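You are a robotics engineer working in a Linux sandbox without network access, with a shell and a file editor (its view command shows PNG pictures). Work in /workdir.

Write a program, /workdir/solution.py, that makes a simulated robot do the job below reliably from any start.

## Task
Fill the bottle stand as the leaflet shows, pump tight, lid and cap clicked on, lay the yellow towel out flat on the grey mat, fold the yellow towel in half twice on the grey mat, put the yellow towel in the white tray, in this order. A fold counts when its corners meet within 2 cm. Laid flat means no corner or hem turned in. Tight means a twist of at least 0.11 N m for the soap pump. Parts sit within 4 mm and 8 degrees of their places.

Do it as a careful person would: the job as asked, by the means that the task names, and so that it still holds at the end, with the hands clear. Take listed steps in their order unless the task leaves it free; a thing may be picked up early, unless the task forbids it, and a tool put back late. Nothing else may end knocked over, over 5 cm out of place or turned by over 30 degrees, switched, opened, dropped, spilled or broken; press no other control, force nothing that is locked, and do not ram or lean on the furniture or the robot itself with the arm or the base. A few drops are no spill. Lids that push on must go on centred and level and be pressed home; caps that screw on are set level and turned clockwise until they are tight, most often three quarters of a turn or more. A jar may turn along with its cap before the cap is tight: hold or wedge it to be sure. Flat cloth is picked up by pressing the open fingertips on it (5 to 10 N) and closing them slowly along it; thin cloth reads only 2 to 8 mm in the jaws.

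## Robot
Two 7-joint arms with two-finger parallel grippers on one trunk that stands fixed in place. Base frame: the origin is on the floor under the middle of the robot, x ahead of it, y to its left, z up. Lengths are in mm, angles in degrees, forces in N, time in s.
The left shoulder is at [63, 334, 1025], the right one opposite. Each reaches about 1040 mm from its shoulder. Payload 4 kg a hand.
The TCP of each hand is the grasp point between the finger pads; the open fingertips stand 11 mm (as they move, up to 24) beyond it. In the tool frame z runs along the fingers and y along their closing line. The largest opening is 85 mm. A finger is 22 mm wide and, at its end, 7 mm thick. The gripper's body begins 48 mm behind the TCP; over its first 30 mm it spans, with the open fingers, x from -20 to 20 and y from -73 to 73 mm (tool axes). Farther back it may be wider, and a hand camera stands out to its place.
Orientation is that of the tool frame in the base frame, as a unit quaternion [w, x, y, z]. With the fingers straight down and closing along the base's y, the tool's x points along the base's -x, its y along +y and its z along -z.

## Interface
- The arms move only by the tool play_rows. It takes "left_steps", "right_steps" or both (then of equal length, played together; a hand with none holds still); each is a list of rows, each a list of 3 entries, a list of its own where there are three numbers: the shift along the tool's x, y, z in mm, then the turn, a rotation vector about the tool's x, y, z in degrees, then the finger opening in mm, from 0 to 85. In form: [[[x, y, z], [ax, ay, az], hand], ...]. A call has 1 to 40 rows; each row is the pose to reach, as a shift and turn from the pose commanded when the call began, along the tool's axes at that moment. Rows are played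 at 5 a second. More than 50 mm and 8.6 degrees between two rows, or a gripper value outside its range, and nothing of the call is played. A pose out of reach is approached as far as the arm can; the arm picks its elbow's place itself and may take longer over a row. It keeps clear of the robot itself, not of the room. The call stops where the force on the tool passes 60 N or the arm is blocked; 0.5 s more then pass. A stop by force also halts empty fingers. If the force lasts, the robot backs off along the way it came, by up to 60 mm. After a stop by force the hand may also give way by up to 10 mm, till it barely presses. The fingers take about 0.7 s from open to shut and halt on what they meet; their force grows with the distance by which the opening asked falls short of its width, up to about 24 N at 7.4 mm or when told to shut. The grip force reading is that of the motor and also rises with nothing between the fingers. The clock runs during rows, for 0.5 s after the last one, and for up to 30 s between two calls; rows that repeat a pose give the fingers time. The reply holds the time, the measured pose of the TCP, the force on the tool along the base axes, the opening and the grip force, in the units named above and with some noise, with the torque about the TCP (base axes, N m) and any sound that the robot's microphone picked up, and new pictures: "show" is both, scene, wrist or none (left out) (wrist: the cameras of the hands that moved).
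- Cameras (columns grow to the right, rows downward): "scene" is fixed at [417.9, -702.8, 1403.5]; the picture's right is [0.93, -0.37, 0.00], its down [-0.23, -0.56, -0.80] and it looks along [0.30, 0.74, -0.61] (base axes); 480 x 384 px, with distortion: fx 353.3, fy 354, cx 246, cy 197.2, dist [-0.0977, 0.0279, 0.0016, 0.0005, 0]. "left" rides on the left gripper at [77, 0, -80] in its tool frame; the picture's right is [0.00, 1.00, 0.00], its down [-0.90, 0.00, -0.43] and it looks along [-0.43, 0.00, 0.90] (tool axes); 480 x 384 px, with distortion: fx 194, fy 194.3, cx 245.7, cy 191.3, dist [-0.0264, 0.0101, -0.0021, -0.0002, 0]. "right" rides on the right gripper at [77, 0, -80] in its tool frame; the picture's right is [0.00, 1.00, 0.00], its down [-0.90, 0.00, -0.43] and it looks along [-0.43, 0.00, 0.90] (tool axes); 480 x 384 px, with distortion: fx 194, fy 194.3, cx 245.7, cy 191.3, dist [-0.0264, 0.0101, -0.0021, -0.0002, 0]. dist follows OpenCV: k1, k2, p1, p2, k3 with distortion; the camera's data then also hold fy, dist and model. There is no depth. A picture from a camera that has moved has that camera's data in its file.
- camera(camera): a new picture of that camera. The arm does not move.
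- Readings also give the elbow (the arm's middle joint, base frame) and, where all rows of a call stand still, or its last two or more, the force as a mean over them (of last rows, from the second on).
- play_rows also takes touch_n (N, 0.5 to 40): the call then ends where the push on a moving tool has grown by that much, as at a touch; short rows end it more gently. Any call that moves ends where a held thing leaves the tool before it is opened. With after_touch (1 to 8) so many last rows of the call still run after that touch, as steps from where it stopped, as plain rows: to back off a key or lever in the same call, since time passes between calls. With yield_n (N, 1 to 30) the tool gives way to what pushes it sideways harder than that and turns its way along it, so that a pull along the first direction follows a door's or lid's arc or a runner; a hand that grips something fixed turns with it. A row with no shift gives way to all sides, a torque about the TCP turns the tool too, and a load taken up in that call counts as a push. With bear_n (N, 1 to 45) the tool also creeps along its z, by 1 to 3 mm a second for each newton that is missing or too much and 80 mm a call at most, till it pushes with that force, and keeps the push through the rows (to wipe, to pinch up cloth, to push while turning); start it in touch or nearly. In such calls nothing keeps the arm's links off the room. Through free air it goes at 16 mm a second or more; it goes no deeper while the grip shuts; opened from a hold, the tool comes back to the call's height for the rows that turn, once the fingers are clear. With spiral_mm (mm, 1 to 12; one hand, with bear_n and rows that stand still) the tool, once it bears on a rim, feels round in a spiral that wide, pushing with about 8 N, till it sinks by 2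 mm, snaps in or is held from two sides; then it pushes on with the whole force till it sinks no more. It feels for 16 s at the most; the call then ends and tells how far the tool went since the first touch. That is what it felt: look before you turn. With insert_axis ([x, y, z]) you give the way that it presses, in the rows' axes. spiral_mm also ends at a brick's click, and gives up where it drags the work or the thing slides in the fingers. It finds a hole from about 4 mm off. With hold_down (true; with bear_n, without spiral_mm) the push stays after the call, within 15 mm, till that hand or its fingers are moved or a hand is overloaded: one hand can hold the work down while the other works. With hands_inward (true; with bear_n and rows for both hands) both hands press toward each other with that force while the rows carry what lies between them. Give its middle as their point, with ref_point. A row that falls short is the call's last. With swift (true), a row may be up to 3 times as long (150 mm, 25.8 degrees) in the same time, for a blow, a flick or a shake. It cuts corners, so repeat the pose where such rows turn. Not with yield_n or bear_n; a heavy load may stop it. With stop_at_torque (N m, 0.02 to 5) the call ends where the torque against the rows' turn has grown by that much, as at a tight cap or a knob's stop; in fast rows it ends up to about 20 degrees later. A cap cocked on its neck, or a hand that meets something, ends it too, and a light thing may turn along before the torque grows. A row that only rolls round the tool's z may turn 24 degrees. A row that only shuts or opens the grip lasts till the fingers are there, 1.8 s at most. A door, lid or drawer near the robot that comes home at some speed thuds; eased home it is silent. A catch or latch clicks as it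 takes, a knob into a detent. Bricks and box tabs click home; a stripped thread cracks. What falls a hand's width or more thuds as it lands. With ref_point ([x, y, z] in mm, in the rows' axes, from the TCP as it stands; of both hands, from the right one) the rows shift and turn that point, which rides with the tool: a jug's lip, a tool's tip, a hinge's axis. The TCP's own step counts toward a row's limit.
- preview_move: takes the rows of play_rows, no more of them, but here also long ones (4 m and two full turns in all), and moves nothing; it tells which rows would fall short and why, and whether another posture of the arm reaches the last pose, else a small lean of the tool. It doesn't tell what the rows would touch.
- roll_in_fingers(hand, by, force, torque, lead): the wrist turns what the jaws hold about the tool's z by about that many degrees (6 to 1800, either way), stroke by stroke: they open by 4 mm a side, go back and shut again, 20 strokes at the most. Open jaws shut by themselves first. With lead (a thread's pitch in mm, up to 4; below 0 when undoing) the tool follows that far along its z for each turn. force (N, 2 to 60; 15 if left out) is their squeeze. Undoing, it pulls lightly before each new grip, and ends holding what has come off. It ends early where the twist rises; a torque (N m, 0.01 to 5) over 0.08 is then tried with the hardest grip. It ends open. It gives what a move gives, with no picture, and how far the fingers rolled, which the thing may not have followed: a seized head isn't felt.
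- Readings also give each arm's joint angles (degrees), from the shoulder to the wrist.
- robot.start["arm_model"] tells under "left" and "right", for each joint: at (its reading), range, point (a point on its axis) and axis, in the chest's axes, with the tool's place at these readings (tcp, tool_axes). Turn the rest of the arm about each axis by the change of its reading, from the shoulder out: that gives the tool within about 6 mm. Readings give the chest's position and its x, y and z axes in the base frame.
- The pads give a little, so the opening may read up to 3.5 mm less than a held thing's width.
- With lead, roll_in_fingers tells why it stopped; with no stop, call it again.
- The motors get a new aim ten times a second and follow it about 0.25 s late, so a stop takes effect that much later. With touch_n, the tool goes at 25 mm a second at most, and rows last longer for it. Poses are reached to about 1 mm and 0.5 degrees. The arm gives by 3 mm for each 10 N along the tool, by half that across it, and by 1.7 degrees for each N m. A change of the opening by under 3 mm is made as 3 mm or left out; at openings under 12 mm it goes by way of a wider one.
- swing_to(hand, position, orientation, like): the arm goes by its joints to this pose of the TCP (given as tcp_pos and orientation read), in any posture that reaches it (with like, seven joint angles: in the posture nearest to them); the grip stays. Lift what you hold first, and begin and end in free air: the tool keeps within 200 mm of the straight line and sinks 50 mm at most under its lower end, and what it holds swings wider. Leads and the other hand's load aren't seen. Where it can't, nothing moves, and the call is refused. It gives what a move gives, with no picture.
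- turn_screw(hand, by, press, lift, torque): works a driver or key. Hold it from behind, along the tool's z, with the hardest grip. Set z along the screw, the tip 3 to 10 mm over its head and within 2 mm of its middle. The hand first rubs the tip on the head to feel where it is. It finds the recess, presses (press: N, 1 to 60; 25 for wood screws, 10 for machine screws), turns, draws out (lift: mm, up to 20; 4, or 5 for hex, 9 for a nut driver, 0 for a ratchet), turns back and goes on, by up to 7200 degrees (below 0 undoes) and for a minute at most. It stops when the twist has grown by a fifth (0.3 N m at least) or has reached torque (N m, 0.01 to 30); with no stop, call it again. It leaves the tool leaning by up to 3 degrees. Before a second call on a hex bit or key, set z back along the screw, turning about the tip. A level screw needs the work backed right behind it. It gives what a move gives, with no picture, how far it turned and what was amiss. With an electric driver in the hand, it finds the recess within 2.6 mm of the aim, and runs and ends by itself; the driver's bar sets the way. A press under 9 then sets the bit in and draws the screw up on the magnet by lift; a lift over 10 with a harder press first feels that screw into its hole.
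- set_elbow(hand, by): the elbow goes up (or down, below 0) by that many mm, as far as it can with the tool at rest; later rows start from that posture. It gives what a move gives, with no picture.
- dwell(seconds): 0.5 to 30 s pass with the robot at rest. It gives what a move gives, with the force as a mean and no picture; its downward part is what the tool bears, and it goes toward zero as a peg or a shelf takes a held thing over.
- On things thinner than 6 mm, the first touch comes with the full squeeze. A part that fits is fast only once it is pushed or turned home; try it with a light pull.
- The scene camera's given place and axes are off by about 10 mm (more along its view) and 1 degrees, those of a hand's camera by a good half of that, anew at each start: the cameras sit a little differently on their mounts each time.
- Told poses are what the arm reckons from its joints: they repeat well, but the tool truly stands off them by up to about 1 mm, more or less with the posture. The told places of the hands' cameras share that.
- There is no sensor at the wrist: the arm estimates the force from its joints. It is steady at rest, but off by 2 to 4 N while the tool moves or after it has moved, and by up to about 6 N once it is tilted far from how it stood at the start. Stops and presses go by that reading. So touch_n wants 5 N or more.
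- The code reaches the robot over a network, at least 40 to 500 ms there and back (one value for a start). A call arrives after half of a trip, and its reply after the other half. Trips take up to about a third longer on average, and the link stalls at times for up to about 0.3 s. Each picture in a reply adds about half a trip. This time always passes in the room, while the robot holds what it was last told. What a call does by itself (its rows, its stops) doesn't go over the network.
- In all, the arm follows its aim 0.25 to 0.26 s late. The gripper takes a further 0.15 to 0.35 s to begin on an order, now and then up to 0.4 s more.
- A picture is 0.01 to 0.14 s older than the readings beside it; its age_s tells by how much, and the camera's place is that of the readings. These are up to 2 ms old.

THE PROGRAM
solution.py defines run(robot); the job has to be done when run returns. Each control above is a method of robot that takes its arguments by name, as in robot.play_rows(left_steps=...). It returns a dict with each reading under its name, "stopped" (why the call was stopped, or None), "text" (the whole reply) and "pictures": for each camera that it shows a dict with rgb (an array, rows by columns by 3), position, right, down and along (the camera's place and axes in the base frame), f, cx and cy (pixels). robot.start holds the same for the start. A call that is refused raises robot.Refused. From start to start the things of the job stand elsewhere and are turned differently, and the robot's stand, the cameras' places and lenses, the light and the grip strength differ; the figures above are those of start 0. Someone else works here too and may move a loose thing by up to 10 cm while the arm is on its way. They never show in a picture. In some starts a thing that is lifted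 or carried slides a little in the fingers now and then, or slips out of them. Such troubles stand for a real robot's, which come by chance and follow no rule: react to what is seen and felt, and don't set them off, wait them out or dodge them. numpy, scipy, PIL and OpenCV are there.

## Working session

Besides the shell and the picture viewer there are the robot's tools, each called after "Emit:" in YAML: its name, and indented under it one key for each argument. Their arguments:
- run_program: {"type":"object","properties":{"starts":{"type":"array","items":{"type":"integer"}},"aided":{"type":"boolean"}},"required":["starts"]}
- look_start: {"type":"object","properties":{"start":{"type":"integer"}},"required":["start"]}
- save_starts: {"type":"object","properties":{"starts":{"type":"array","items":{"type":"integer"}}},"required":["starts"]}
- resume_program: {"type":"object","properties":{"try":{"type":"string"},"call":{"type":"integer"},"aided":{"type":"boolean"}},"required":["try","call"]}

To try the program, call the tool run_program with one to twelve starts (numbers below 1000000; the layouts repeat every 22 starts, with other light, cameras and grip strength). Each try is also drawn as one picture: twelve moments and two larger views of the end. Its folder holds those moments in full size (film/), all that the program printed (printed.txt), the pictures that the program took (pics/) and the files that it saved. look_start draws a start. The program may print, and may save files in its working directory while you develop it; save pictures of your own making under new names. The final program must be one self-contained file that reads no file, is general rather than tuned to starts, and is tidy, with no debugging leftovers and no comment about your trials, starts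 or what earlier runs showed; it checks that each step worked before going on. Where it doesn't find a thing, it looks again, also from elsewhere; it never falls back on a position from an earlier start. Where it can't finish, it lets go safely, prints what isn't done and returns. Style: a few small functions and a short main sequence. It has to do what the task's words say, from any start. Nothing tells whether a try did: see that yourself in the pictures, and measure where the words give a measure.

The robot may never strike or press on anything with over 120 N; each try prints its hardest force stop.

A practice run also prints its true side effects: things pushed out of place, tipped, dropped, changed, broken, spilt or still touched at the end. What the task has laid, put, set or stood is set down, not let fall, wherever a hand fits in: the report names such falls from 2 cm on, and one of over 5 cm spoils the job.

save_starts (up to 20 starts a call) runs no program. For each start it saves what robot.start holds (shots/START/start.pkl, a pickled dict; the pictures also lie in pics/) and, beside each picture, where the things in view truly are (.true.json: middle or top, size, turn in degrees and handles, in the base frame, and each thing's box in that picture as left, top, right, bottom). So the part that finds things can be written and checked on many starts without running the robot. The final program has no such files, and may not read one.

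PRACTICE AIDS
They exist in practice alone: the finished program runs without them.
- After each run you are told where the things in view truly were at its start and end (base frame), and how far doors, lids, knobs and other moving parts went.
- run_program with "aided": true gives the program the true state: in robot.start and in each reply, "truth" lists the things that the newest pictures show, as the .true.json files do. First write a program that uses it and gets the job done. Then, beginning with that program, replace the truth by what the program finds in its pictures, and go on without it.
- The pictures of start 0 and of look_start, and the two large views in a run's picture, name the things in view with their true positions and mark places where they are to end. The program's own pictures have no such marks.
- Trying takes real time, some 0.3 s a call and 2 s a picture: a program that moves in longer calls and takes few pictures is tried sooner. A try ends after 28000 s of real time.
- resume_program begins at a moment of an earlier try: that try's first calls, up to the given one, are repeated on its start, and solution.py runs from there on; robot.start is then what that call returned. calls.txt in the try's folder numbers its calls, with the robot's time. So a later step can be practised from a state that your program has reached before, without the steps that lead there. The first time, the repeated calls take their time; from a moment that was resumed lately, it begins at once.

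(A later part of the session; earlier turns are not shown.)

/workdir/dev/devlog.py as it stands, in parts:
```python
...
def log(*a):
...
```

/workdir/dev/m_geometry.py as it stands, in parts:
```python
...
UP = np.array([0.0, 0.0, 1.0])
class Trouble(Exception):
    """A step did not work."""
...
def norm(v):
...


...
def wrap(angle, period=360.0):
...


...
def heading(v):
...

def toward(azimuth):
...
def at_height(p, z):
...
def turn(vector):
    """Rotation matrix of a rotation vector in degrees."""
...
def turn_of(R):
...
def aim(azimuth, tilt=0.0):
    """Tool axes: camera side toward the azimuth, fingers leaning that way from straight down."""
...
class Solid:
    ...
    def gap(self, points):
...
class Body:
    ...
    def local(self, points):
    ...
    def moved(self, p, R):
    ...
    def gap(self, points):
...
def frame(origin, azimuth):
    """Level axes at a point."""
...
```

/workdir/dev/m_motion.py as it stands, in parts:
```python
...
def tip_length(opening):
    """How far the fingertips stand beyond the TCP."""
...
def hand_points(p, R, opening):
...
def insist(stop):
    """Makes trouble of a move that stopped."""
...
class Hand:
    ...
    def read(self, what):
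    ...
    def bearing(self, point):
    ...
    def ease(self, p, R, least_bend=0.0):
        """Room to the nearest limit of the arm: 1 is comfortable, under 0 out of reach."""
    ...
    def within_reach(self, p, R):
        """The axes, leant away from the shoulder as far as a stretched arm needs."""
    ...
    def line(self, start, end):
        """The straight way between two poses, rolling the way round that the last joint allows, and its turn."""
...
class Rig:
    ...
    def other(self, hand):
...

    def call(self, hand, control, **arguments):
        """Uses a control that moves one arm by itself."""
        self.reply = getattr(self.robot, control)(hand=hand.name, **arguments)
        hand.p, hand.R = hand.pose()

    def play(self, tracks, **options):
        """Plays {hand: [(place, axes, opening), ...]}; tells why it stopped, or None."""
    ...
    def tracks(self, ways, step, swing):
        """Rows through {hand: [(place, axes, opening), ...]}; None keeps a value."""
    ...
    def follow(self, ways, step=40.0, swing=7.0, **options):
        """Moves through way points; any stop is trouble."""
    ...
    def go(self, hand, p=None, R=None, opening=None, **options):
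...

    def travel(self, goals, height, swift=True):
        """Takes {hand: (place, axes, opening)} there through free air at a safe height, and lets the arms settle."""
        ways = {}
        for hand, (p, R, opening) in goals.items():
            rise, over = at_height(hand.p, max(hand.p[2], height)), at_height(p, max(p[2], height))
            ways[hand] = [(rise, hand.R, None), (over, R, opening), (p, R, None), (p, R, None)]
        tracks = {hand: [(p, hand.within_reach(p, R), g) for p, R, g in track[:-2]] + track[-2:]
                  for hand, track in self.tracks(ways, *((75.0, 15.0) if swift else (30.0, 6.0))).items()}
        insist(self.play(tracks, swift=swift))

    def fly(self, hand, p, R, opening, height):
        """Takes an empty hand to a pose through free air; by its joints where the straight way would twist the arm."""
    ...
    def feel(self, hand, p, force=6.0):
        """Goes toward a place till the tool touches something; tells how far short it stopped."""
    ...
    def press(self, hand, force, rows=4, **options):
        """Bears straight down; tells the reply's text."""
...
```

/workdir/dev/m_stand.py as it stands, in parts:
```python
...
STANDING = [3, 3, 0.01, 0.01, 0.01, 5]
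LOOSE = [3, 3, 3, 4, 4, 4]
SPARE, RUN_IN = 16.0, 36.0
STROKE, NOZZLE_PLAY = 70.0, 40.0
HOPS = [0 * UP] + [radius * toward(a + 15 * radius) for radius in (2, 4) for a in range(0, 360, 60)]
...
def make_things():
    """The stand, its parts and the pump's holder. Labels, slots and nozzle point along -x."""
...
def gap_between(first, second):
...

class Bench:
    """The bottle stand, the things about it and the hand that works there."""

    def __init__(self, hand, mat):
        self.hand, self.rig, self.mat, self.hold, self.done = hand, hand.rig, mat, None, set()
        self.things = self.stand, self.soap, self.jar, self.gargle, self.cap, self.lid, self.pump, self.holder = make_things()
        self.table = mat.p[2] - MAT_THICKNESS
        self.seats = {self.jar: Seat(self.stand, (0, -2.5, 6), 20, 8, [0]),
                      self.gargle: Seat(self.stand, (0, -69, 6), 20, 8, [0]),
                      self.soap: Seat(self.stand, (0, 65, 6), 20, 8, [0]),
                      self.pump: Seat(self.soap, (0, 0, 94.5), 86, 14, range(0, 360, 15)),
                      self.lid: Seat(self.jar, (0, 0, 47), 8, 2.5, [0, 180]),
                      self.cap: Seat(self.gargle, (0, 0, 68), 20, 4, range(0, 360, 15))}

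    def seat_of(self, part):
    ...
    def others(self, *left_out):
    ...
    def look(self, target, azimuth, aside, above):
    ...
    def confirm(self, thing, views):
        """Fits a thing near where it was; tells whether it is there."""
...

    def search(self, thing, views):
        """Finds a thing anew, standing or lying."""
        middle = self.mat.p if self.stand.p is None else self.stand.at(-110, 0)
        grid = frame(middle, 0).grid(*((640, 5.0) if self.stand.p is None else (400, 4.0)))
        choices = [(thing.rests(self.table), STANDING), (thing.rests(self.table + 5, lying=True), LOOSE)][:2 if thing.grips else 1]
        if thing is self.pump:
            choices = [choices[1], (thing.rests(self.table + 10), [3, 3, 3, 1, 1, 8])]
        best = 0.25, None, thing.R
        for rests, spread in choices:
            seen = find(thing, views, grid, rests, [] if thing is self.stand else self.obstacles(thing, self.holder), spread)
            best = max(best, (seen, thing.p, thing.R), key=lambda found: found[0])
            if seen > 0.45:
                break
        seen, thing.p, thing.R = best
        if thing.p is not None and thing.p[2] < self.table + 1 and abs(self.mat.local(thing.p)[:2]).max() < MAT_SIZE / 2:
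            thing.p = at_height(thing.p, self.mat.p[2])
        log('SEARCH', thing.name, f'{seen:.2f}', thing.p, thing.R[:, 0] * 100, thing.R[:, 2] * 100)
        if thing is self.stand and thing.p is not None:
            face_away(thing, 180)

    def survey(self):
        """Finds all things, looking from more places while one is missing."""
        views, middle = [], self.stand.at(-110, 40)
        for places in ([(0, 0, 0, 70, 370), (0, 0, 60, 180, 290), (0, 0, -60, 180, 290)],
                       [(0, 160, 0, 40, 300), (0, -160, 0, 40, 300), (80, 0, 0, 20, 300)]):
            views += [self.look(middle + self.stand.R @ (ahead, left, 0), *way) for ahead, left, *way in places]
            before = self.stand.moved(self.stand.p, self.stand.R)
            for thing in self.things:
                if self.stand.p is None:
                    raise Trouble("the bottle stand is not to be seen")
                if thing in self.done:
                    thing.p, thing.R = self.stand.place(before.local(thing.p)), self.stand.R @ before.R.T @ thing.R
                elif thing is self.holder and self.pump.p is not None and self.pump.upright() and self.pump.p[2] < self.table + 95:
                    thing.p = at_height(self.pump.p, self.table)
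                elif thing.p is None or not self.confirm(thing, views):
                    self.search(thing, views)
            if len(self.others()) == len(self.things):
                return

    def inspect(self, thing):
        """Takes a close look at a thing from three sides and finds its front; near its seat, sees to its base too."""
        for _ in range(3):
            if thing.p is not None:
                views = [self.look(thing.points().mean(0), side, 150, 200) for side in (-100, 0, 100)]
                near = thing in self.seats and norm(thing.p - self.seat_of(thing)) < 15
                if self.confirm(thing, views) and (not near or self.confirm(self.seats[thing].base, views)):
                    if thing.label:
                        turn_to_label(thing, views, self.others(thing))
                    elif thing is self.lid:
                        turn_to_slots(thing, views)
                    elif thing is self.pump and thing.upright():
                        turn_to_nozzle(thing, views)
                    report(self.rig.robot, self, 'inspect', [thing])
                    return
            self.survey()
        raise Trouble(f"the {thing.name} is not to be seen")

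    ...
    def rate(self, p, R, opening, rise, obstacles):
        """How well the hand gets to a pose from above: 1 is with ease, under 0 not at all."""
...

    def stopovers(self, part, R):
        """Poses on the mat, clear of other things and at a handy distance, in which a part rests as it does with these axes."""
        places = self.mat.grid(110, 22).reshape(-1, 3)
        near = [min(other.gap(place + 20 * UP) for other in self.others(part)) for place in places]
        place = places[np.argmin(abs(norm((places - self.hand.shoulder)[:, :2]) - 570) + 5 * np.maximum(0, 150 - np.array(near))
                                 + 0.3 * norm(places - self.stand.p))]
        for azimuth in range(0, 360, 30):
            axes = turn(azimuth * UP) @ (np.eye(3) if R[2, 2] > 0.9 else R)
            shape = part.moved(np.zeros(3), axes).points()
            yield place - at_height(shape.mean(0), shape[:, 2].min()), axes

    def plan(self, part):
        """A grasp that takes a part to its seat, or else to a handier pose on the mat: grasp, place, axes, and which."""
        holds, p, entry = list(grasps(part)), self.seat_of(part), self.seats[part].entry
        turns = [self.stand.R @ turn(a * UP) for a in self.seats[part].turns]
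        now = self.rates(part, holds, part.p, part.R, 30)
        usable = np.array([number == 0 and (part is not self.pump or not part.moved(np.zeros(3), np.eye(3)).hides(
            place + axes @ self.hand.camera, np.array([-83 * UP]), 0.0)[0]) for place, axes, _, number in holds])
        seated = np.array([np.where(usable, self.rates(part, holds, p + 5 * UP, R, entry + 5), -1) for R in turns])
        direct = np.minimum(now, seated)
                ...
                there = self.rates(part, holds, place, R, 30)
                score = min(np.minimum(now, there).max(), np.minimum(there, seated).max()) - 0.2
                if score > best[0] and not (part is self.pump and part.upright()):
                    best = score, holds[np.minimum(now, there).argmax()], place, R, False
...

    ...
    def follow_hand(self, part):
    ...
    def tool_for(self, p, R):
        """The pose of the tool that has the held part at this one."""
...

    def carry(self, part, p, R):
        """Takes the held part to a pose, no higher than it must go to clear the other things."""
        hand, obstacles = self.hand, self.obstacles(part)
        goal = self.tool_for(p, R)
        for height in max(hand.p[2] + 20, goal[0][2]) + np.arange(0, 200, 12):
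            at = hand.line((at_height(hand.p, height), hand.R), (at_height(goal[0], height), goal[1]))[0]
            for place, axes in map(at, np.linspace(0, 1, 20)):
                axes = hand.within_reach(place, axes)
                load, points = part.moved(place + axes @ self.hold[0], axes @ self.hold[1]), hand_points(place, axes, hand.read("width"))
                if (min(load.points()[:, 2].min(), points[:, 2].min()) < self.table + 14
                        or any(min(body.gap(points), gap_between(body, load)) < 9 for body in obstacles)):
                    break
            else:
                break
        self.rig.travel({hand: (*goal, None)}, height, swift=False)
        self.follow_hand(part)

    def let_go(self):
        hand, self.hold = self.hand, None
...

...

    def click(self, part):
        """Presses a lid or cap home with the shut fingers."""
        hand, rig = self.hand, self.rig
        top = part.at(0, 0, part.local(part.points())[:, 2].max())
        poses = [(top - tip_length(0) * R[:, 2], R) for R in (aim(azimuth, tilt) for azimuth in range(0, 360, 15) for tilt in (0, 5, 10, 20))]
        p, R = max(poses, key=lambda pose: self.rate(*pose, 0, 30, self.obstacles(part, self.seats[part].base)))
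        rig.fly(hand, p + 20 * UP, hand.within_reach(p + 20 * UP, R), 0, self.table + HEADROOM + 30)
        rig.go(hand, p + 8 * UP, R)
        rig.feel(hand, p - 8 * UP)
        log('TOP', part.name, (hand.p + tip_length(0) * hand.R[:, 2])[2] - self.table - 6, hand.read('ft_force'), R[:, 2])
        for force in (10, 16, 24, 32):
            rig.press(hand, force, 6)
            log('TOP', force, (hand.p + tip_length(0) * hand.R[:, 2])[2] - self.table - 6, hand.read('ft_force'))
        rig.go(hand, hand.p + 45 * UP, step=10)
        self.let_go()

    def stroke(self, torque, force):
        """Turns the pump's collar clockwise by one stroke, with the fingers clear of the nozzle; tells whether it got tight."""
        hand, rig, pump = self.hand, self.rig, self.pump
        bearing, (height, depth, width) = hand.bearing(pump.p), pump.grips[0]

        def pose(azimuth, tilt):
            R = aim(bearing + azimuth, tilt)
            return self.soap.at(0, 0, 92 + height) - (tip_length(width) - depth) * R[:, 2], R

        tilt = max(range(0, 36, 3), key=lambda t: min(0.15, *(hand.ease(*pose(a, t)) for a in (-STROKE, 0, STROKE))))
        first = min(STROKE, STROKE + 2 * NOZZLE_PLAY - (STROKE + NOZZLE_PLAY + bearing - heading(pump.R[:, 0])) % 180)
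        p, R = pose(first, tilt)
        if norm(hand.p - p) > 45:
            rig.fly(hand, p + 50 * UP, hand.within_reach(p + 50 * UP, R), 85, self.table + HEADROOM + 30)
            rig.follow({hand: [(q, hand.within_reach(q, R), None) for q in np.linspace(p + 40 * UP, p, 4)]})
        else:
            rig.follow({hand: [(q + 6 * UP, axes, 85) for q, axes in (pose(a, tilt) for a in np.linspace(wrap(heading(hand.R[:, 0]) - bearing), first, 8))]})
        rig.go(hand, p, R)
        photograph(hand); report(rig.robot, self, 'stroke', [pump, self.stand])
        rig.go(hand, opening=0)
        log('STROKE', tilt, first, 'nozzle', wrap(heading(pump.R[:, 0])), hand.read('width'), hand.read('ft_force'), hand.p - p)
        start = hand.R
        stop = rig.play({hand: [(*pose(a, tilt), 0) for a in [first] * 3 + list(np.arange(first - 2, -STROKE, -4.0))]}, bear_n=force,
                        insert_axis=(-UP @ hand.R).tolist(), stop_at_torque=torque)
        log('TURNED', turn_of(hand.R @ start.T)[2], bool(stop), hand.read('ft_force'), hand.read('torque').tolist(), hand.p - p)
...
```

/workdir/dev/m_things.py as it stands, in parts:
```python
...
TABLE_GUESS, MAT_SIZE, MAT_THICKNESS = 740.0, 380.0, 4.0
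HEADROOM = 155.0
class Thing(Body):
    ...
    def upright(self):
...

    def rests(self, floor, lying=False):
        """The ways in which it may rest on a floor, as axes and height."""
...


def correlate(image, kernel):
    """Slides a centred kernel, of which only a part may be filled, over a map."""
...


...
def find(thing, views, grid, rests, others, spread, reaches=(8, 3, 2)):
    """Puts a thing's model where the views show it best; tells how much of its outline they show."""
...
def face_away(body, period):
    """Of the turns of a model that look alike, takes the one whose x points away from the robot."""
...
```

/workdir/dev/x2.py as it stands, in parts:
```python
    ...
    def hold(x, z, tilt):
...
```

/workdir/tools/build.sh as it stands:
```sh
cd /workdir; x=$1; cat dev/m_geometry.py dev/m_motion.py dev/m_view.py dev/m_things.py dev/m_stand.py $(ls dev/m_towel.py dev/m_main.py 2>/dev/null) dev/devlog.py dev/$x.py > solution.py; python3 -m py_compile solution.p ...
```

View /workdir/viz/a.png

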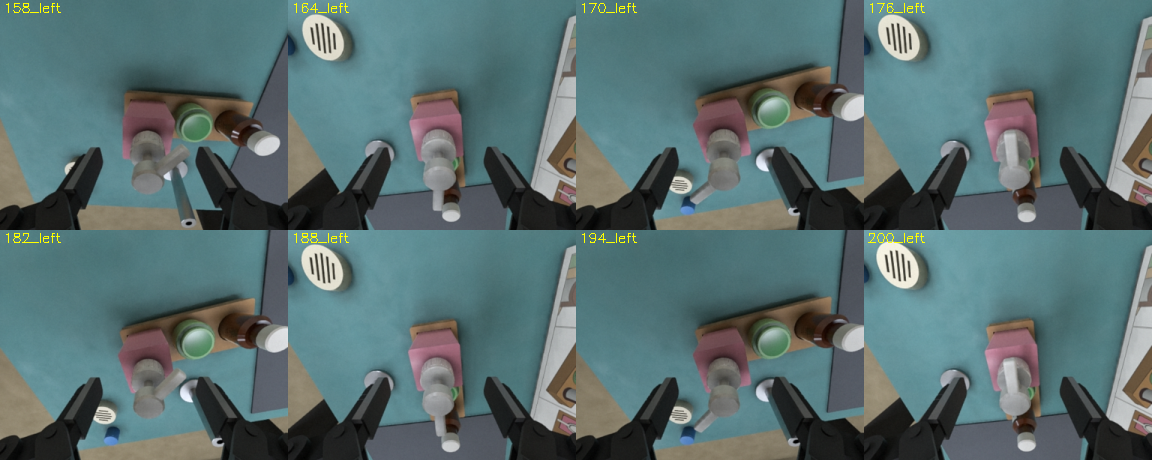

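```bash
cd /workdir
python3 - <<'E'
import re
s=open('dev/m_stand.py').read()
s=s.replace("STROKE, NOZZLE_PLAY = 70.0, 40.0","STROKE, SLIP, NOZZLE_PLAY, THREAD, PITCH = 70, 30, 42, 720, 3.0")
a=s.index("    def search(self, thing, views):"); b=s.index("    def inspect(self, thing):")
s=s[:a]+'''    def search(self, thing, views):
        """Finds a thing anew: standing or lying on the table or, after a fall, on the stand."""
        grid = frame(self.stand.at(-110, 0), 0).grid(400, 4.0)
        choices = [(self.table, 0, STANDING)]
        if thing in self.seats:
            seat, top = self.seat_of(thing)[2] if self.seats[thing].base.p is not None else self.table, self.table + 26
            choices += [(self.table + 5, 90, LOOSE), (seat, 0, LOOSE), (top, 0, LOOSE), (seat, 22, LOOSE), (top, 90, LOOSE)]
        if thing is self.pump:
            choices[:2] = choices[1], (self.table + 10, 0, [3, 3, 3, 1, 1, 8])
        best = 0.25, None, thing.R
        for floor, tilt, spread in choices:
            seen = find(thing, views, grid, thing.rests(floor, tilt), self.obstacles(thing, self.holder), spread)
            best = max(best, (seen, thing.p, thing.R), key=lambda found: found[0])
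            if seen > 0.45:
                break
        seen, thing.p, thing.R = best
        if thing.p is not None and thing.p[2] < self.table + 1 and abs(self.mat.local(thing.p)[:2]).max() < MAT_SIZE / 2:
            thing.p = at_height(thing.p, self.mat.p[2])
        log('SEARCH', thing.name, f'{seen:.2f}', thing.p, thing.R[:, 0] * 100, thing.R[:, 2] * 100)

    def survey(self):
        """Finds all things, looking from more places while one is missing."""
        views, middle = [], self.stand.at(-110, 40)
        for places in ([(0, 0, 0, 70, 370), (0, 0, 60, 180, 290), (0, 0, -60, 180, 290)],
                       [(0, 160, 0, 40, 300), (0, -160, 0, 40, 300), (80, 0, 0, 20, 300)]):
            views += [self.look(middle + self.stand.R @ (ahead, left, 0), *way) for ahead, left, *way in places]
            before = self.stand.moved(self.stand.p, self.stand.R)
            if not self.confirm(self.stand, views):
                find_stand(self.stand, self.hand, self.mat, views, self.others(self.stand))
            for thing in self.things[1:]:
                if thing in self.done:
                    thing.p, thing.R = self.stand.place(before.local(thing.p)), self.stand.R @ before.R.T @ thing.R
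                elif thing is self.holder and self.pump.p is not None and self.pump.upright() and self.pump.p[2] < self.table + 95:
                    thing.p = at_height(self.pump.p, self.table)
                elif thing.p is None or not self.confirm(thing, views):
                    self.search(thing, views)
            if len(self.others()) == len(self.things):
                return

'''+s[b:]
s=s.replace('''                if self.confirm(thing, views) and (not near or self.confirm(self.seats[thing].base, views)):
''','''                if self.confirm(thing, views):
                    if near:
                        self.confirm(self.seats[thing].base, views)
''')
s=s.replace('''class Bench:
    """The bottle stand, the things about it and the hand that works there."""

    def __init__(self, hand, mat):
        self.hand, self.rig, self.mat, self.hold, self.done = hand, hand.rig, mat, None, set()
        self.things = self.stand, self.soap, self.jar, self.gargle, self.cap, self.lid, self.pump, self.holder = make_things()
''','''def find_stand(stand, hand, mat, views, others=()):
    """Finds the stand in the views, or else in new ones from round the mat."""
    table, views = mat.p[2] - MAT_THICKNESS, list(views)
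    for side in (90, 60, -90, 0, None):
        if find(stand, views, frame(mat.p, 0).grid(640, 5.0), stand.rests(table), others, STANDING) > 0.25:
            return face_away(stand, 180)
        if side is not None:
            target = mat.place(320 * toward(side))
            views += [look(hand, target, hand.bearing(target) + azimuth, 140, 340, table + HEADROOM + 10) for azimuth in (-30, 30)]
    raise Trouble("the bottle stand is not to be seen")


class Bench:
    """The bottle stand, the things about it and the hand that works there."""

    def __init__(self, rig, mat, views):
        self.rig, self.mat, self.hold, self.done = rig, mat, None, set()
        self.things = self.stand, self.soap, self.jar, self.gargle, self.cap, self.lid, self.pump, self.holder = make_things()
        find_stand(self.stand, rig.nearest(mat.p), mat, views)
        self.hand = rig.nearest(self.stand.p)
''')
a=s.index("    def stopovers(self, part, R):"); b=s.index("    def plan(self, part):")
s=s[:a]+'''    def stopovers(self, part, R):
        """Poses on the mat, clear of other things and at a handy distance, for a part that has these axes."""
        places = self.mat.grid(88, 22).reshape(-1, 3)
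        near = [min(other.gap(place + 20 * UP) for other in self.others(part)) for place in places]
        place = places[np.argmin(abs(norm((places - self.hand.shoulder)[:, :2]) - 600) + 5 * np.maximum(0, 150 - np.array(near))
                                 + 0.3 * norm(places - self.stand.p))]
        for azimuth in range(0, 360, 30):
            axes = turn(azimuth * UP) @ (R if part is self.pump else np.eye(3))
            shape = part.moved(np.zeros(3), axes).points()
            yield place - at_height(shape.mean(0), shape[:, 2].min()), axes

'''+s[b:]
s=s.replace('''                score = min(np.minimum(now, there).max(), np.minimum(there, seated).max()) - 0.2
''','''                onward = np.minimum(there, seated).max() if part.upright() or part is self.pump else 1.0
                score = min(np.minimum(now, there).max(), onward) - 0.2
''')
a=s.index("    def carry(self, part, p, R):"); b=s.index("    def let_go(self):")
s=s[:a]+'''    def carry(self, part, p, R):
        """Takes the held part to a pose, nowhere higher than it must go to clear the table and the other things."""
        hand, obstacles, goal = self.hand, self.obstacles(part), self.tool_for(p, R)

        def clear(place, axes):
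            axes = hand.within_reach(place, axes)
            load, points = part.moved(place + axes @ self.hold[0], axes @ self.hold[1]), hand_points(place, axes, hand.read("width"))
            return (min(load.points()[:, 2].min() - 10, points[:, 2].min()) > self.table + 6
                    and all(min(body.gap(points), gap_between(body, load)) > 9 for body in obstacles if body.gap(place) < 200))

        at, turned = hand.line((hand.p, hand.R), goal)
        poses = [at(share) for share in np.linspace(0, 1, 2 + int(max(norm(goal[0] - hand.p) / 20, turned / 5)))]
        heights = [next((z for z in hand.p[2] + np.arange(6, 300, 8) if clear(at_height(q, z), axes)), hand.p[2] + 300) for q, axes in poses]
        way = [(at_height(q, z), axes) for (q, axes), z in zip(poses, ndimage.maximum_filter1d(heights, 3))]
        self.rig.follow({hand: [(q, hand.within_reach(q, axes), None) for q, axes in way] + [(*goal, None)] * 2}, step=25)
        self.follow_hand(part)

'''+s[b:]
a=s.index("    def click(self, part):")
s=s[:a]+'''    def click(self, part):
        """Presses a lid or cap with the shut fingers till it is heard to snap on."""
        hand, rig = self.hand, self.rig
        top = part.at(0, 0, part.local(part.points())[:, 2].max())
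        poses = [(top - tip_length(0) * R[:, 2], R) for R in (aim(azimuth, tilt) for azimuth in range(0, 360, 15) for tilt in (0, 5, 10, 20))]
        p, R = max(poses, key=lambda pose: self.rate(*pose, 0, 30, self.obstacles(part, self.seats[part].base)))
        rig.fly(hand, p + 20 * UP, hand.within_reach(p + 20 * UP, R), 0, self.table + HEADROOM + 30)
        rig.go(hand, p + 8 * UP, R)
        rig.feel(hand, p - 8 * UP)
        log('TOP', part.name, (hand.p + tip_length(0) * hand.R[:, 2])[2] - self.table - 6, hand.read('ft_force'), R[:, 2])
        for force in (16, 24, 32):
            heard = "snap" in rig.press(hand, force, 6)
            log('TOP', force, heard, (hand.p + tip_length(0) * hand.R[:, 2])[2] - self.table - 6, hand.read('ft_force'))
        rig.go(hand, hand.p + 45 * UP, step=10)
        self.let_go()

    def stroke(self, by):
        """Turns the pump's collar by up to that many degrees, the fingers clear of the nozzle even if they slip; tells how far."""
        hand, rig, pump = self.hand, self.rig, self.pump
        bearing, (height, depth, width) = hand.bearing(pump.p), pump.grips[0]

        def pose(azimuth, tilt):
            R = aim(bearing + azimuth, tilt)
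            return self.soap.at(0, 0, 92 + height) - (tip_length(width) - depth) * R[:, 2], R

        tilt = max(range(0, 36, 3), key=lambda t: min(0.15, *(hand.ease(*pose(a, t)) for a in (-STROKE, 0, STROKE))))
        nozzle = heading(pump.R[:, 0]) - bearing
        first = min((a for a in range(-STROKE, STROKE + 1) if all(abs(wrap(nozzle - a + slip, 180)) < NOZZLE_PLAY for slip in (0, SLIP))),
                    key=lambda a: abs(a + by / 2))
        last, (p, R) = np.clip(first + by, -STROKE, STROKE), pose(first, tilt)
        if norm(hand.p - p) > 45:
            rig.fly(hand, p + 50 * UP, hand.within_reach(p + 50 * UP, R), 85, self.table + HEADROOM + 30)
            rig.follow({hand: [(q, hand.within_reach(q, R), None) for q in np.linspace(p + 40 * UP, p, 4)]})
        else:
            back = (pose(a, tilt) for a in np.linspace(wrap(heading(hand.R[:, 0]) - bearing), first, 8))
            rig.follow({hand: [(q + 6 * UP, axes, 85) for q, axes in back]})
        rig.go(hand, p, R)
        rig.go(hand, opening=0)
        log('STROKE', by, tilt, first, 'nozzle', wrap(heading(pump.R[:, 0])), hand.read('width'), hand.read('ft_force'), hand.p - p)
        if abs(hand.read("width") - width) > 3:
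            raise Trouble("the fingers missed the pump's collar")
        start, azimuths = hand.R, np.r_[first, first, np.linspace(first, last, 2 + int(abs(last - first) / 4.5)), last]
        stop = rig.play({hand: [(*pose(a, tilt), 0) for a in azimuths]}, bear_n=8, insert_axis=(-UP @ hand.R).tolist(), stop_at_torque=0.6)
        turned = turn_of(hand.R @ start.T)[2]
        log('TURNED', turned, bool(stop), hand.read('ft_force'), hand.read('torque').tolist(), hand.p - p)
        pump.R = turn(turned * UP) @ pump.R
        pump.p = at_height(pump.p, min(self.seat_of(pump)[2], pump.p[2] + PITCH * turned / 360))
        rig.go(hand, opening=85)
        log('OPENED', hand.read('torque').tolist())
        return turned

    def tighten(self):
        """Turns the nozzle back to the front, where the thread will end too, and screws the pump down till its collar slips in the grip."""
        for by in ((heading(self.stand.R[:, 0]) - heading(self.pump.R[:, 0]) + 4) % 360 - 4, SLIP / 4 - THREAD):
            for _ in range(16):
                if abs(by) > 4:
                    by -= self.stroke(by)
        for _ in range(14):
            self.stroke(-SLIP)
            self.let_go()
            reckoned = self.pump.R
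            self.inspect(self.pump)
            log('LAG', turn_of(self.pump.R @ reckoned.T)[2])
            if turn_of(self.pump.R @ reckoned.T)[2] > 0.4 * SLIP:
                return
        raise Trouble("the pump does not get tight")
'''
open('dev/m_stand.py','w').write(s)

s=open('dev/m_things.py').read()
a=s.index("    def rests(self, floor"); b=s.index("def correlate")
s=s[:a]+'''    def rests(self, floor, tilt=0):
        """The ways in which it may rest on a floor at that tilt, as axes and height."""
        turns = range(0, 360, 10 if tilt > 45 else 30) if tilt else range(0, 360 // self.sides, 6) if self.sides else [0]
        rolls = [-105, 105] if tilt and self.sides == 1 else [0]
        ways = [turn(azimuth * UP) @ turn([0, tilt, 0]) @ turn(roll * UP) for azimuth, roll in product(turns, rolls)]
        return [(R, floor - self.moved(np.zeros(3), R).points()[:, 2].min()) for R in ways]


'''+s[b:]
open('dev/m_things.py','w').write(s)

s=open('dev/m_motion.py').read()
s=s.replace('''    def call(self, hand, control''','''    def nearest(self, point):
        return min(self.hands, key=lambda hand: norm(hand.shoulder - point))

    def call(self, hand, control''')
s=s.replace("def travel(self, goals, height, swift=True):","def travel(self, goals, height):").replace("self.tracks(ways, *((75.0, 15.0) if swift else (30.0, 6.0))).items()}","self.tracks(ways, 75.0, 15.0).items()}").replace("insist(self.play(tracks, swift=swift))","insist(self.play(tracks, swift=True))")
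open('dev/m_motion.py','w').write(s)
E
python3 - <<'E'
import glob,pickle,collections
for r in ('007','008','009','010','011','012'):
    for d in sorted(glob.glob(f'/workdir/runs/{r}_start*'))[:2]:
        fs=sorted(glob.glob(d+'/v/*.pkl')); print(d[-12:],[ (f.split('/')[-1][:-4], next((t['lies_open'] for t in (pickle.load(open(f,'rb')).get('truth') or []) if t['name']=='yellow towel'),None)) for f in fs][:10])
E
```

```text
s/007_start1 [('001_left', 0.36), ('001_right', 0.36), ('002_right', 0.36), ('003_right', 0.36), ('006_right', 0.35), ('007_right', 0.34), ('007_scene', 0.34), ('008_left', 0.17), ('008_right', 0.17), ('008_scene', 0.17)]
/007_start13 [('001_left', 0.37), ('001_right', 0.37), ('002_right', 0.37), ('003_right', 0.37), ('006_right', 0.36), ('007_right', 0.35), ('007_scene', 0.35), ('008_left', 0.16), ('008_right', 0.16), ('008_scene', 0.16)]
s/008_start1 [('011_right', 0.84), ('015_left', 0.82), ('015_right', 0.82), ('020_scene', 0.18)]
/008_start13 [('011_right', 0.73), ('015_left', 0.75), ('015_right', 0.75), ('020_scene', 0.09), ('022_scene', 0.86), ('026_right', 0.98)]
s/009_start0 [('008_right', 0.93), ('012_right', 0.96), ('018_right', 0.91), ('022_right', 0.93), ('029_left', 0.93), ('033_left', 0.98), ('040_right', 0.89), ('044_right', 0.91), ('050_right', 0.98), ('054_right', 1.0)]
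s/009_start1 [('008_right', 0.84), ('012_right', 0.86), ('020_left', 0.85), ('026_left', 0.7), ('030_left', 0.71), ('037_right', 0.72), ('041_right', 0.73), ('048_left', 0.67), ('052_left', 0.69), ('059_right', 0.76)]
s/010_start0 [('011_right', 0.96), ('021_right', 0.83), ('031_right', 0.83), ('046_left', 0.47), ('050_right', 0.48), ('056_right', 0.48), ('060_right', 0.48), ('062_right', 0.48), ('068_scene', 0.48), ('070_left', 0.48)]
/010_start10 [('011_right', 0.97), ('023_right', 0.98), ('030_left', 0.46), ('034_right', 0.52), ('040_right', 0.22), ('044_right', 0.22), ('046_right', 0.22), ('052_scene', 0.14), ('054_left', 0.14)]
/011_start10 [('011_right', 0.53), ('020_right', 0.52), ('029_right', 0.53), ('043_left', 0.53), ('047_right', 0.53), ('053_right', 0.31), ('057_right', 0.33), ('059_right', 0.33)]
/011_start13 [('011_right', 0.97), ('021_right', 0.97), ('028_left', 0.47), ('032_right', 0.51), ('038_right', 0.26), ('042_right', 0.27), ('044_right', 0.27)]
s/012_start0 [('011_right', 0.88), ('021_right', 0.49), ('030_right', 0.49), ('044_left', 0.49), ('048_right', 0.49), ('055_left', 0.37), ('059_right', 0.39), ('061_right', 0.39), ('067_scene', 0.37), ('072_right', 0.26)]
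/012_start10 [('011_right', 0.68), ('020_right', 0.68), ('029_right', 0.68), ('043_left', 0.61), ('047_right', 0.64), ('054_left', 0.34), ('058_right', 0.35), ('060_right', 0.35), ('066_scene', 0.16), ('071_right', 0.22)]
```

```bash
cd /workdir; python3 tools/vm.py viz/a.png 4 0.7 runs/007_start{1,13,19,3}/v/002_right.pkl runs/011_start{10,13,20,3}/v/011_right.pkl runs/012_start{0,10,8,14}/v/011_right.pkl runs/011_start13/v/{021,032,042,044}_right.pkl
```

```text
Traceback (most recent call last):
  File "/workdir/tools/vm.py", line 5, in <module>
    if f.endswith('.pkl'): im=np.ascontiguousarray(pickle.load(open(f,'rb'))['pic']['rgb'][...,::-1])
                                                               ~~~~^^^^^^^^
FileNotFoundError: [Errno 2] No such file or directory: 'runs/012_start8/v/011_right.pkl'
```

View /workdir/viz/a.png

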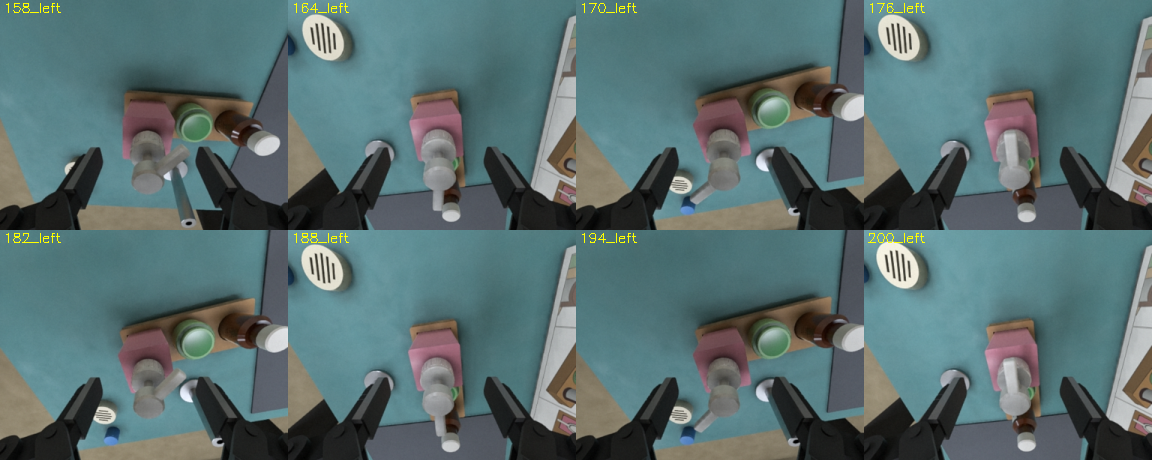

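```bash
cd /workdir; python3 tools/vm.py viz/a.png 4 0.75 runs/007_start{1,13,19,3}/v/002_right.pkl runs/011_start{10,13,20,3}/v/011_right.pkl runs/012_start{0,10,13,20}/v/011_right.pkl runs/011_start13/v/{021,032,042,044}_right.pkl && echo ok
```

```text
ok
```

View /workdir/viz/a.png

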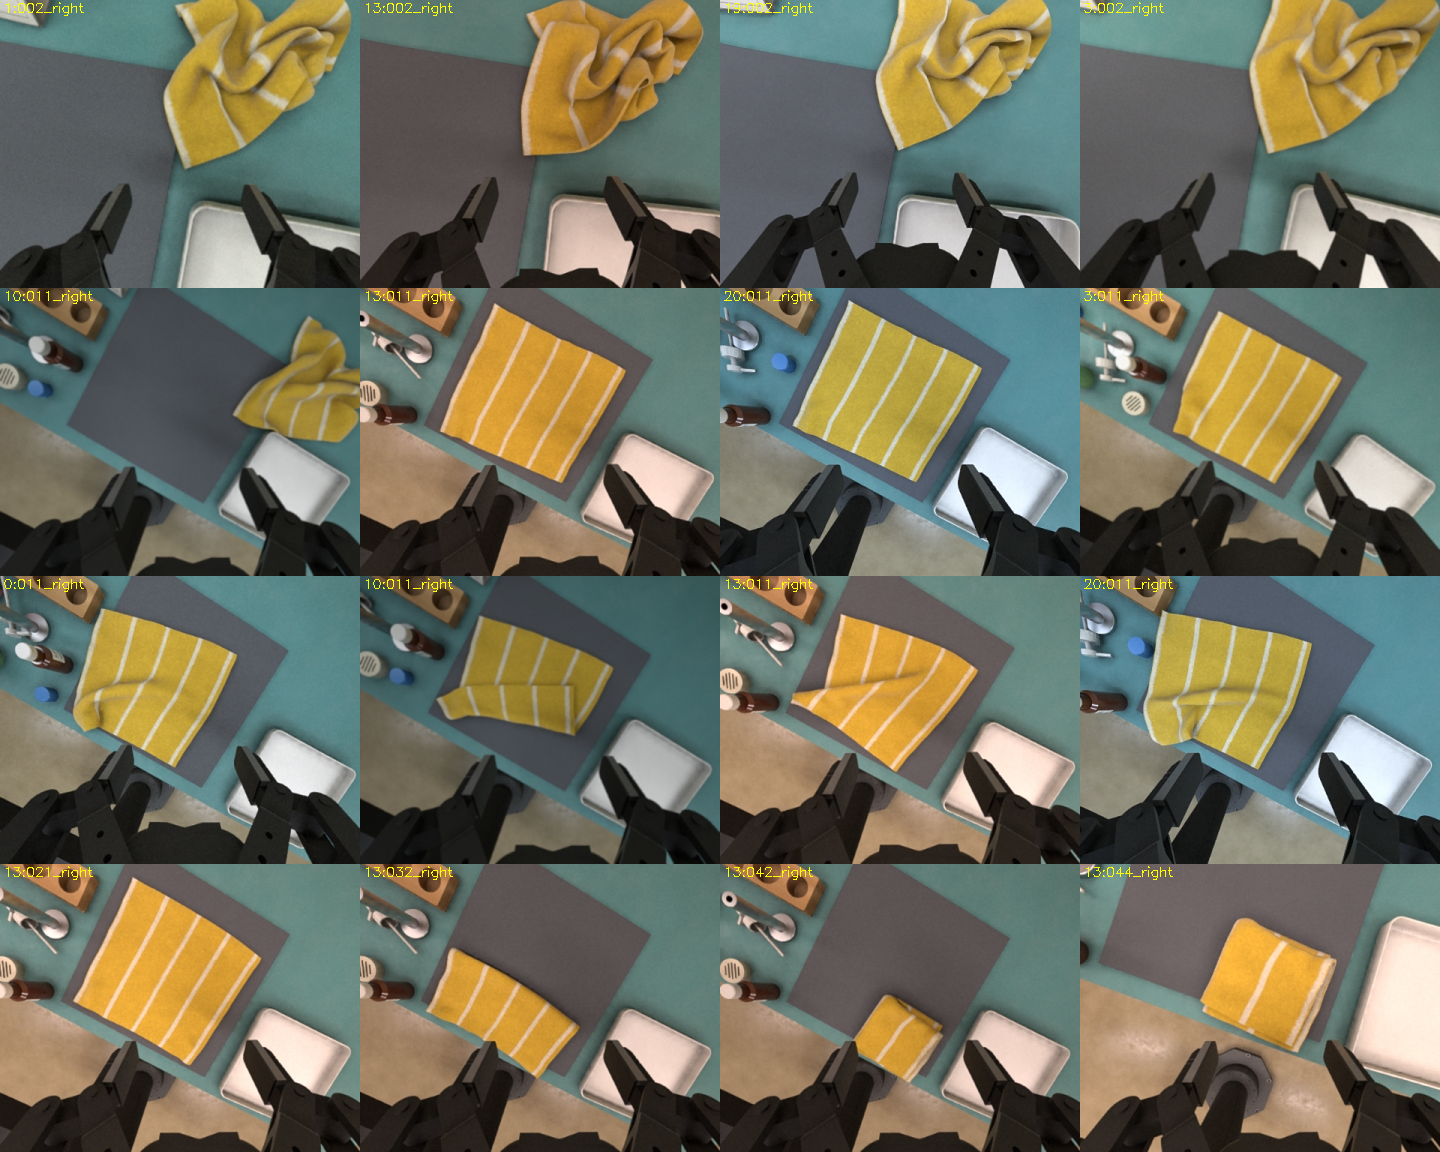

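```bash
cd /workdir; sed -n 1,200p dev/x5.py | cut -c1-240; grep -hE "^(F1|F2|MODE|F2MODE|PINCH)" runs/011_start{13,20,25,3,35,47}/log.txt | cut -c1-150
```

```text
STARTS = [13, 20, 10, 3, 35, 42, 32, 25, 57, 64, 54, 47]
def run(robot):
    robot = Spy(robot); rig = Rig(robot); L, R = rig.hands
    V = STARTS.index(START)
    park = {L: (np.array([480., 430, 1000]), aim(0, 10)), R: (np.array([480., -330, 1000]), aim(0, 10))}
    for h in (L, R): rig.swing(h, *park[h])
    def look(tag):
        rig.move({R: ([640, 20, 980], aim(30, 20), 85), L: (*park[L], 85)}, **FAST)
        c = truth(robot, tag); return c, np.array(robot.thing('yellow towel')['centre'])
    def flat(v): return unit(at_height(v, 0))
    def inset(c, k, d=33):
        return at_height(c[k] + d * unit(flat(c[k - 1] - c[k]) + flat(c[(k + 1) % 4] - c[k])), 747)
    def name(c):
        far = sorted(np.argsort(c[:, 0])[2:], key=lambda k: -c[k][1]); near = sorted(np.argsort(c[:, 0])[:2], key=lambda k: -c[k][1])
        return far, near
    tw = robot.thing('yellow towel'); c = np.array(tw['own_corners']); cen = np.array(tw['centre'])
    for d in (42, 60):
        P = at_height(c[3] + unit(at_height(cen - c[3], 0)) * d, 745)
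        if pinch(rig, {R: (P, lean_for(R, P, heading(P - R.shoulder)))}, opening=48): break
    carry(rig, {R: [([700, 20, 850], aim(25, 25)), ([580, 190, 790], aim(30, 20)), ([575, 205, 755], aim(30, 20))]})
    release(rig, [R])
    for attempt in range(3):
        c, cen = look('dragged')
        if attempt and robot.thing('yellow towel')['lies_open'] > 0.95: break
        i, j = name(c)[1]
        Pa, Pb = inset(c, i), inset(c, j); W = min(norm(c[i] - c[j]), 312) - 44
        if not pinch(rig, {L: (Pa, aim(-10, 15)), R: (Pb, aim(10, 15))}):
            release(rig, [L, R]); continue
        way = [(740, 960, 30), (870, 1055, 45), (880, 1035, 45), (850, 1005, 45), (580, 760, 25), (565, 750, 25)]
        carry(rig, {h: [([x, 90 + s * W / 2, z], aim(-s * 10, t)) for x, z, t in way] for h, s in ((L, 1), (R, -1))})
        release(rig, [L, R])
    far, near = name(c)
    mode, a1, a2 = [(1, 4, 0), (1, 11, 0), (1, -2, 0), (4, 26, 0), (4, 36, 0), (2, 34, 1), (2, 44, 1), (2, 26, 1), (3, 60, 0), (3, 130, 0), (1, 4, 1), (2, 34, 0)][V]
    log('MODE', mode, a1, a2)
    arc = lambda apex, end: ((0.1, 0.5 * apex), (0.35, apex), (0.6, apex), (0.88, 0.55 * apex), (1, end))
    goals, ways, shift = {}, {}, {}
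    if mode in (1, 4, 2):
        src, dst = (near, far) if mode == 2 else (far, near)
        for n, (h, s) in enumerate(((L, 1), (R, -1))):
            a, b = at_height(c[src[n]], 747), at_height(c[dst[n]], 747); t = flat(b - a); w = flat(c[src[1 - n]] - a)
            if mode == 1:
                P, Q = a + a1 * t + 24 * w, b - (a1 + 22) * t + 18 * w; A = lean_for(h, P, -s * 5, 0, 0.15); B = aim(-s * 5, 42)
            if mode == 4:
                P, Q = a + a1 * unit(t + w), b - 35 * t + 14 * w; A = lean_for(h, P, -s * 45, 0, 0.15); B = aim(-s * 20, 42)
            if mode == 2:
                P, Q = a + (a1 - 22) * t + 16 * w, b - 18 * t + 16 * w; A = aim(-s * 90); B = lean_for(h, Q + 12 * UP, 0, 0, 0.12, A); shift[h] = t
            goals[h] = (P, A); ways[h] = [(P + (Q - P) * f + z * UP, blend(A, B, f)) for f, z in arc(90, 10)]
        pinch(rig, goals, lift=15, shift=shift if mode == 2 and a2 else None)
        carry(rig, ways, step=25); log('Q', [np.round(w[-1][0]).tolist() for w in ways.values()]); truth(robot, 'f1 held', 'left')
        release(rig, [L, R], opening=24 if mode == 2 or a2 else 44, back=t if mode == 2 or a2 else None)
        pairs = list(zip(src, dst))
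    else:
        a, b = at_height((c[far[1]] + c[near[1]]) / 2, 747), at_height((c[far[0]] + c[near[0]]) / 2, 747); t = flat(b - a)
        rig.go(R, *park[R], **FAST)
        P, Q = a + 12 * t, b - 15 * t; A = lean_for(L, P, 0, 0, 0.15); B = lean(-90, 20) @ aim(0, 5)
        pinch(rig, {L: (P, A)}, lift=15, shift={L: t})
        carry(rig, {L: [(P + (Q - P) * f + z * UP, blend(A, B, f)) for f, z in arc(a1, 10)]}, step=25); truth(robot, 'f1 held', 'left')
        release(rig, [L], opening=24, back=t * 0.5)
        pairs = [(far[1], far[0]), (near[1], near[0])]
    c, cen = look('fold1'); log('F1', [np.round(c[a] - c[b]).tolist() for a, b in pairs])
    if mode == 3: return
    # fold 2
    lft, rgt = [at_height((c[a] + c[b]) / 2, 753) for a, b in pairs]
    t = flat(rgt - lft); u = cross(UP, t); u = u * np.sign(u @ (cen - lft))
    along, d_in, side = [70, 45][V % 2], [34, 44, 54][V % 3], [45, 20][V // 2 % 2]
    log('F2MODE', along, d_in, side)
    P, Q = lft + along * u + (d_in - 22) * t, rgt + along * u - 12 * t
    h = L if mode == 2 else R
    if h is L: rig.go(R, *park[R], **FAST); side = 10
    az = heading(t) + 90
    A = lean_for(h, P, az, 0, 0.15); B = lean_for(h, Q + 25 * UP, az, 0, 0.15, lean(az + 90, side) @ aim(az))
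    pinch(rig, {h: (P, A)}, lift=15, hover=5, shift={h: t})
    carry(rig, {h: [(P + (Q - P) * f + z * UP, blend(A, B, f)) for f, z in arc(100, 14)]}, step=25)
    log('Q', Q); truth(robot, 'f2 held', h.name)
    release(rig, [h], opening=28, back=t)
    c, cen = look('fold2'); log('F2', np.round(c - c.mean(0)).tolist())
    rig.go(R, at_height(cen, 870) - 70 * toward(20), aim(20, 25), **FAST); robot.camera(camera='right')
PINCH {'right': 4.3}
PINCH {'left': 4.3, 'right': 4.3}
MODE 1 4 0
PINCH {'left': 4.1, 'right': 4.9}
F1 [[-14.0, -4.0, 12.0], [-26.0, 5.0, 5.0]]
F2MODE 70 34 45
PINCH {'right': 8.1}
F2 [[17.0, 0.0, -5.0], [-9.0, 2.0, -6.0], [-8.0, -9.0, -0.0], [-1.0, 6.0, 12.0]]
PINCH {'right': 4.1}
PINCH {'left': 4.1, 'right': 4.4}
MODE 1 11 0
PINCH {'left': 3.7, 'right': 4.1}
F1 [[41.0, -17.0, 18.0], [65.0, -12.0, 14.0]]
F2MODE 45 44 45
PINCH {'right': 8.5}
F2 [[12.0, 16.0, -1.0], [-16.0, 16.0, -4.0], [-8.0, -16.0, -3.0], [12.0, -16.0, 9.0]]
PINCH {'right': 3.9}
PINCH {'left': 3.9, 'right': 4.8}
MODE 2 26 1
PINCH {'left': 2.8, 'right': 3.1}
F1 [[-19.0, -3.0, 12.0], [-14.0, 7.0, 9.0]]
F2MODE 45 44 20
PINCH {'left': 4.5}
F2 [[-17.0, -47.0, -1.0], [-4.0, -54.0, -7.0], [62.0, 176.0, -7.0], [-40.0, -75.0, 16.0]]
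PINCH {'right': 4.5}
PINCH {'left': 6.6, 'right': 3.8}
PINCH {'left': 3.8, 'right': 4.5}
PINCH {'left': 3.1, 'right': 2.8}
MODE 4 26 0
PINCH {'left': 4.5, 'right': 5.6}
F1 [[19.0, 73.0, 0.0], [106.0, 256.0, 5.0]]
F2MODE 45 34 20
PINCH {'right': 0.0}
F2 [[-121.0, -170.0, -1.0], [-15.0, 86.0, 4.0], [77.0, 79.0, -1.0], [58.0, 6.0, -1.0]]
PINCH {'right': 3.6}
PINCH {'left': 4.0, 'right': 5.2}
MODE 4 36 0
PINCH {'left': 3.6, 'right': 6.4}
F1 [[40.0, 0.0, 12.0], [57.0, 7.0, 12.0]]
F2MODE 70 44 45
PINCH {'right': 7.6}
F2 [[-27.0, -1.0, -16.0], [33.0, -2.0, -2.0], [24.0, -7.0, 0.0], [-29.0, 10.0, 18.0]]
PINCH {'right': 4.0}
PINCH {'left': 3.6, 'right': 7.1}
PINCH {'left': 6.7, 'right': 5.2}
PINCH {'left': 3.6, 'right': 3.6}
MODE 2 34 0
PINCH {'left': 6.7, 'right': 0.0}
F1 [[-24.0, -63.0, 2.0], [-124.0, -146.0, -23.0]]
F2MODE 45 54 20
PINCH {'left': 8.4}
F2 [[-14.0, -55.0, -10.0], [35.0, 55.0, 16.0], [-51.0, 8.0, -4.0], [31.0, -7.0, -2.0]]
```

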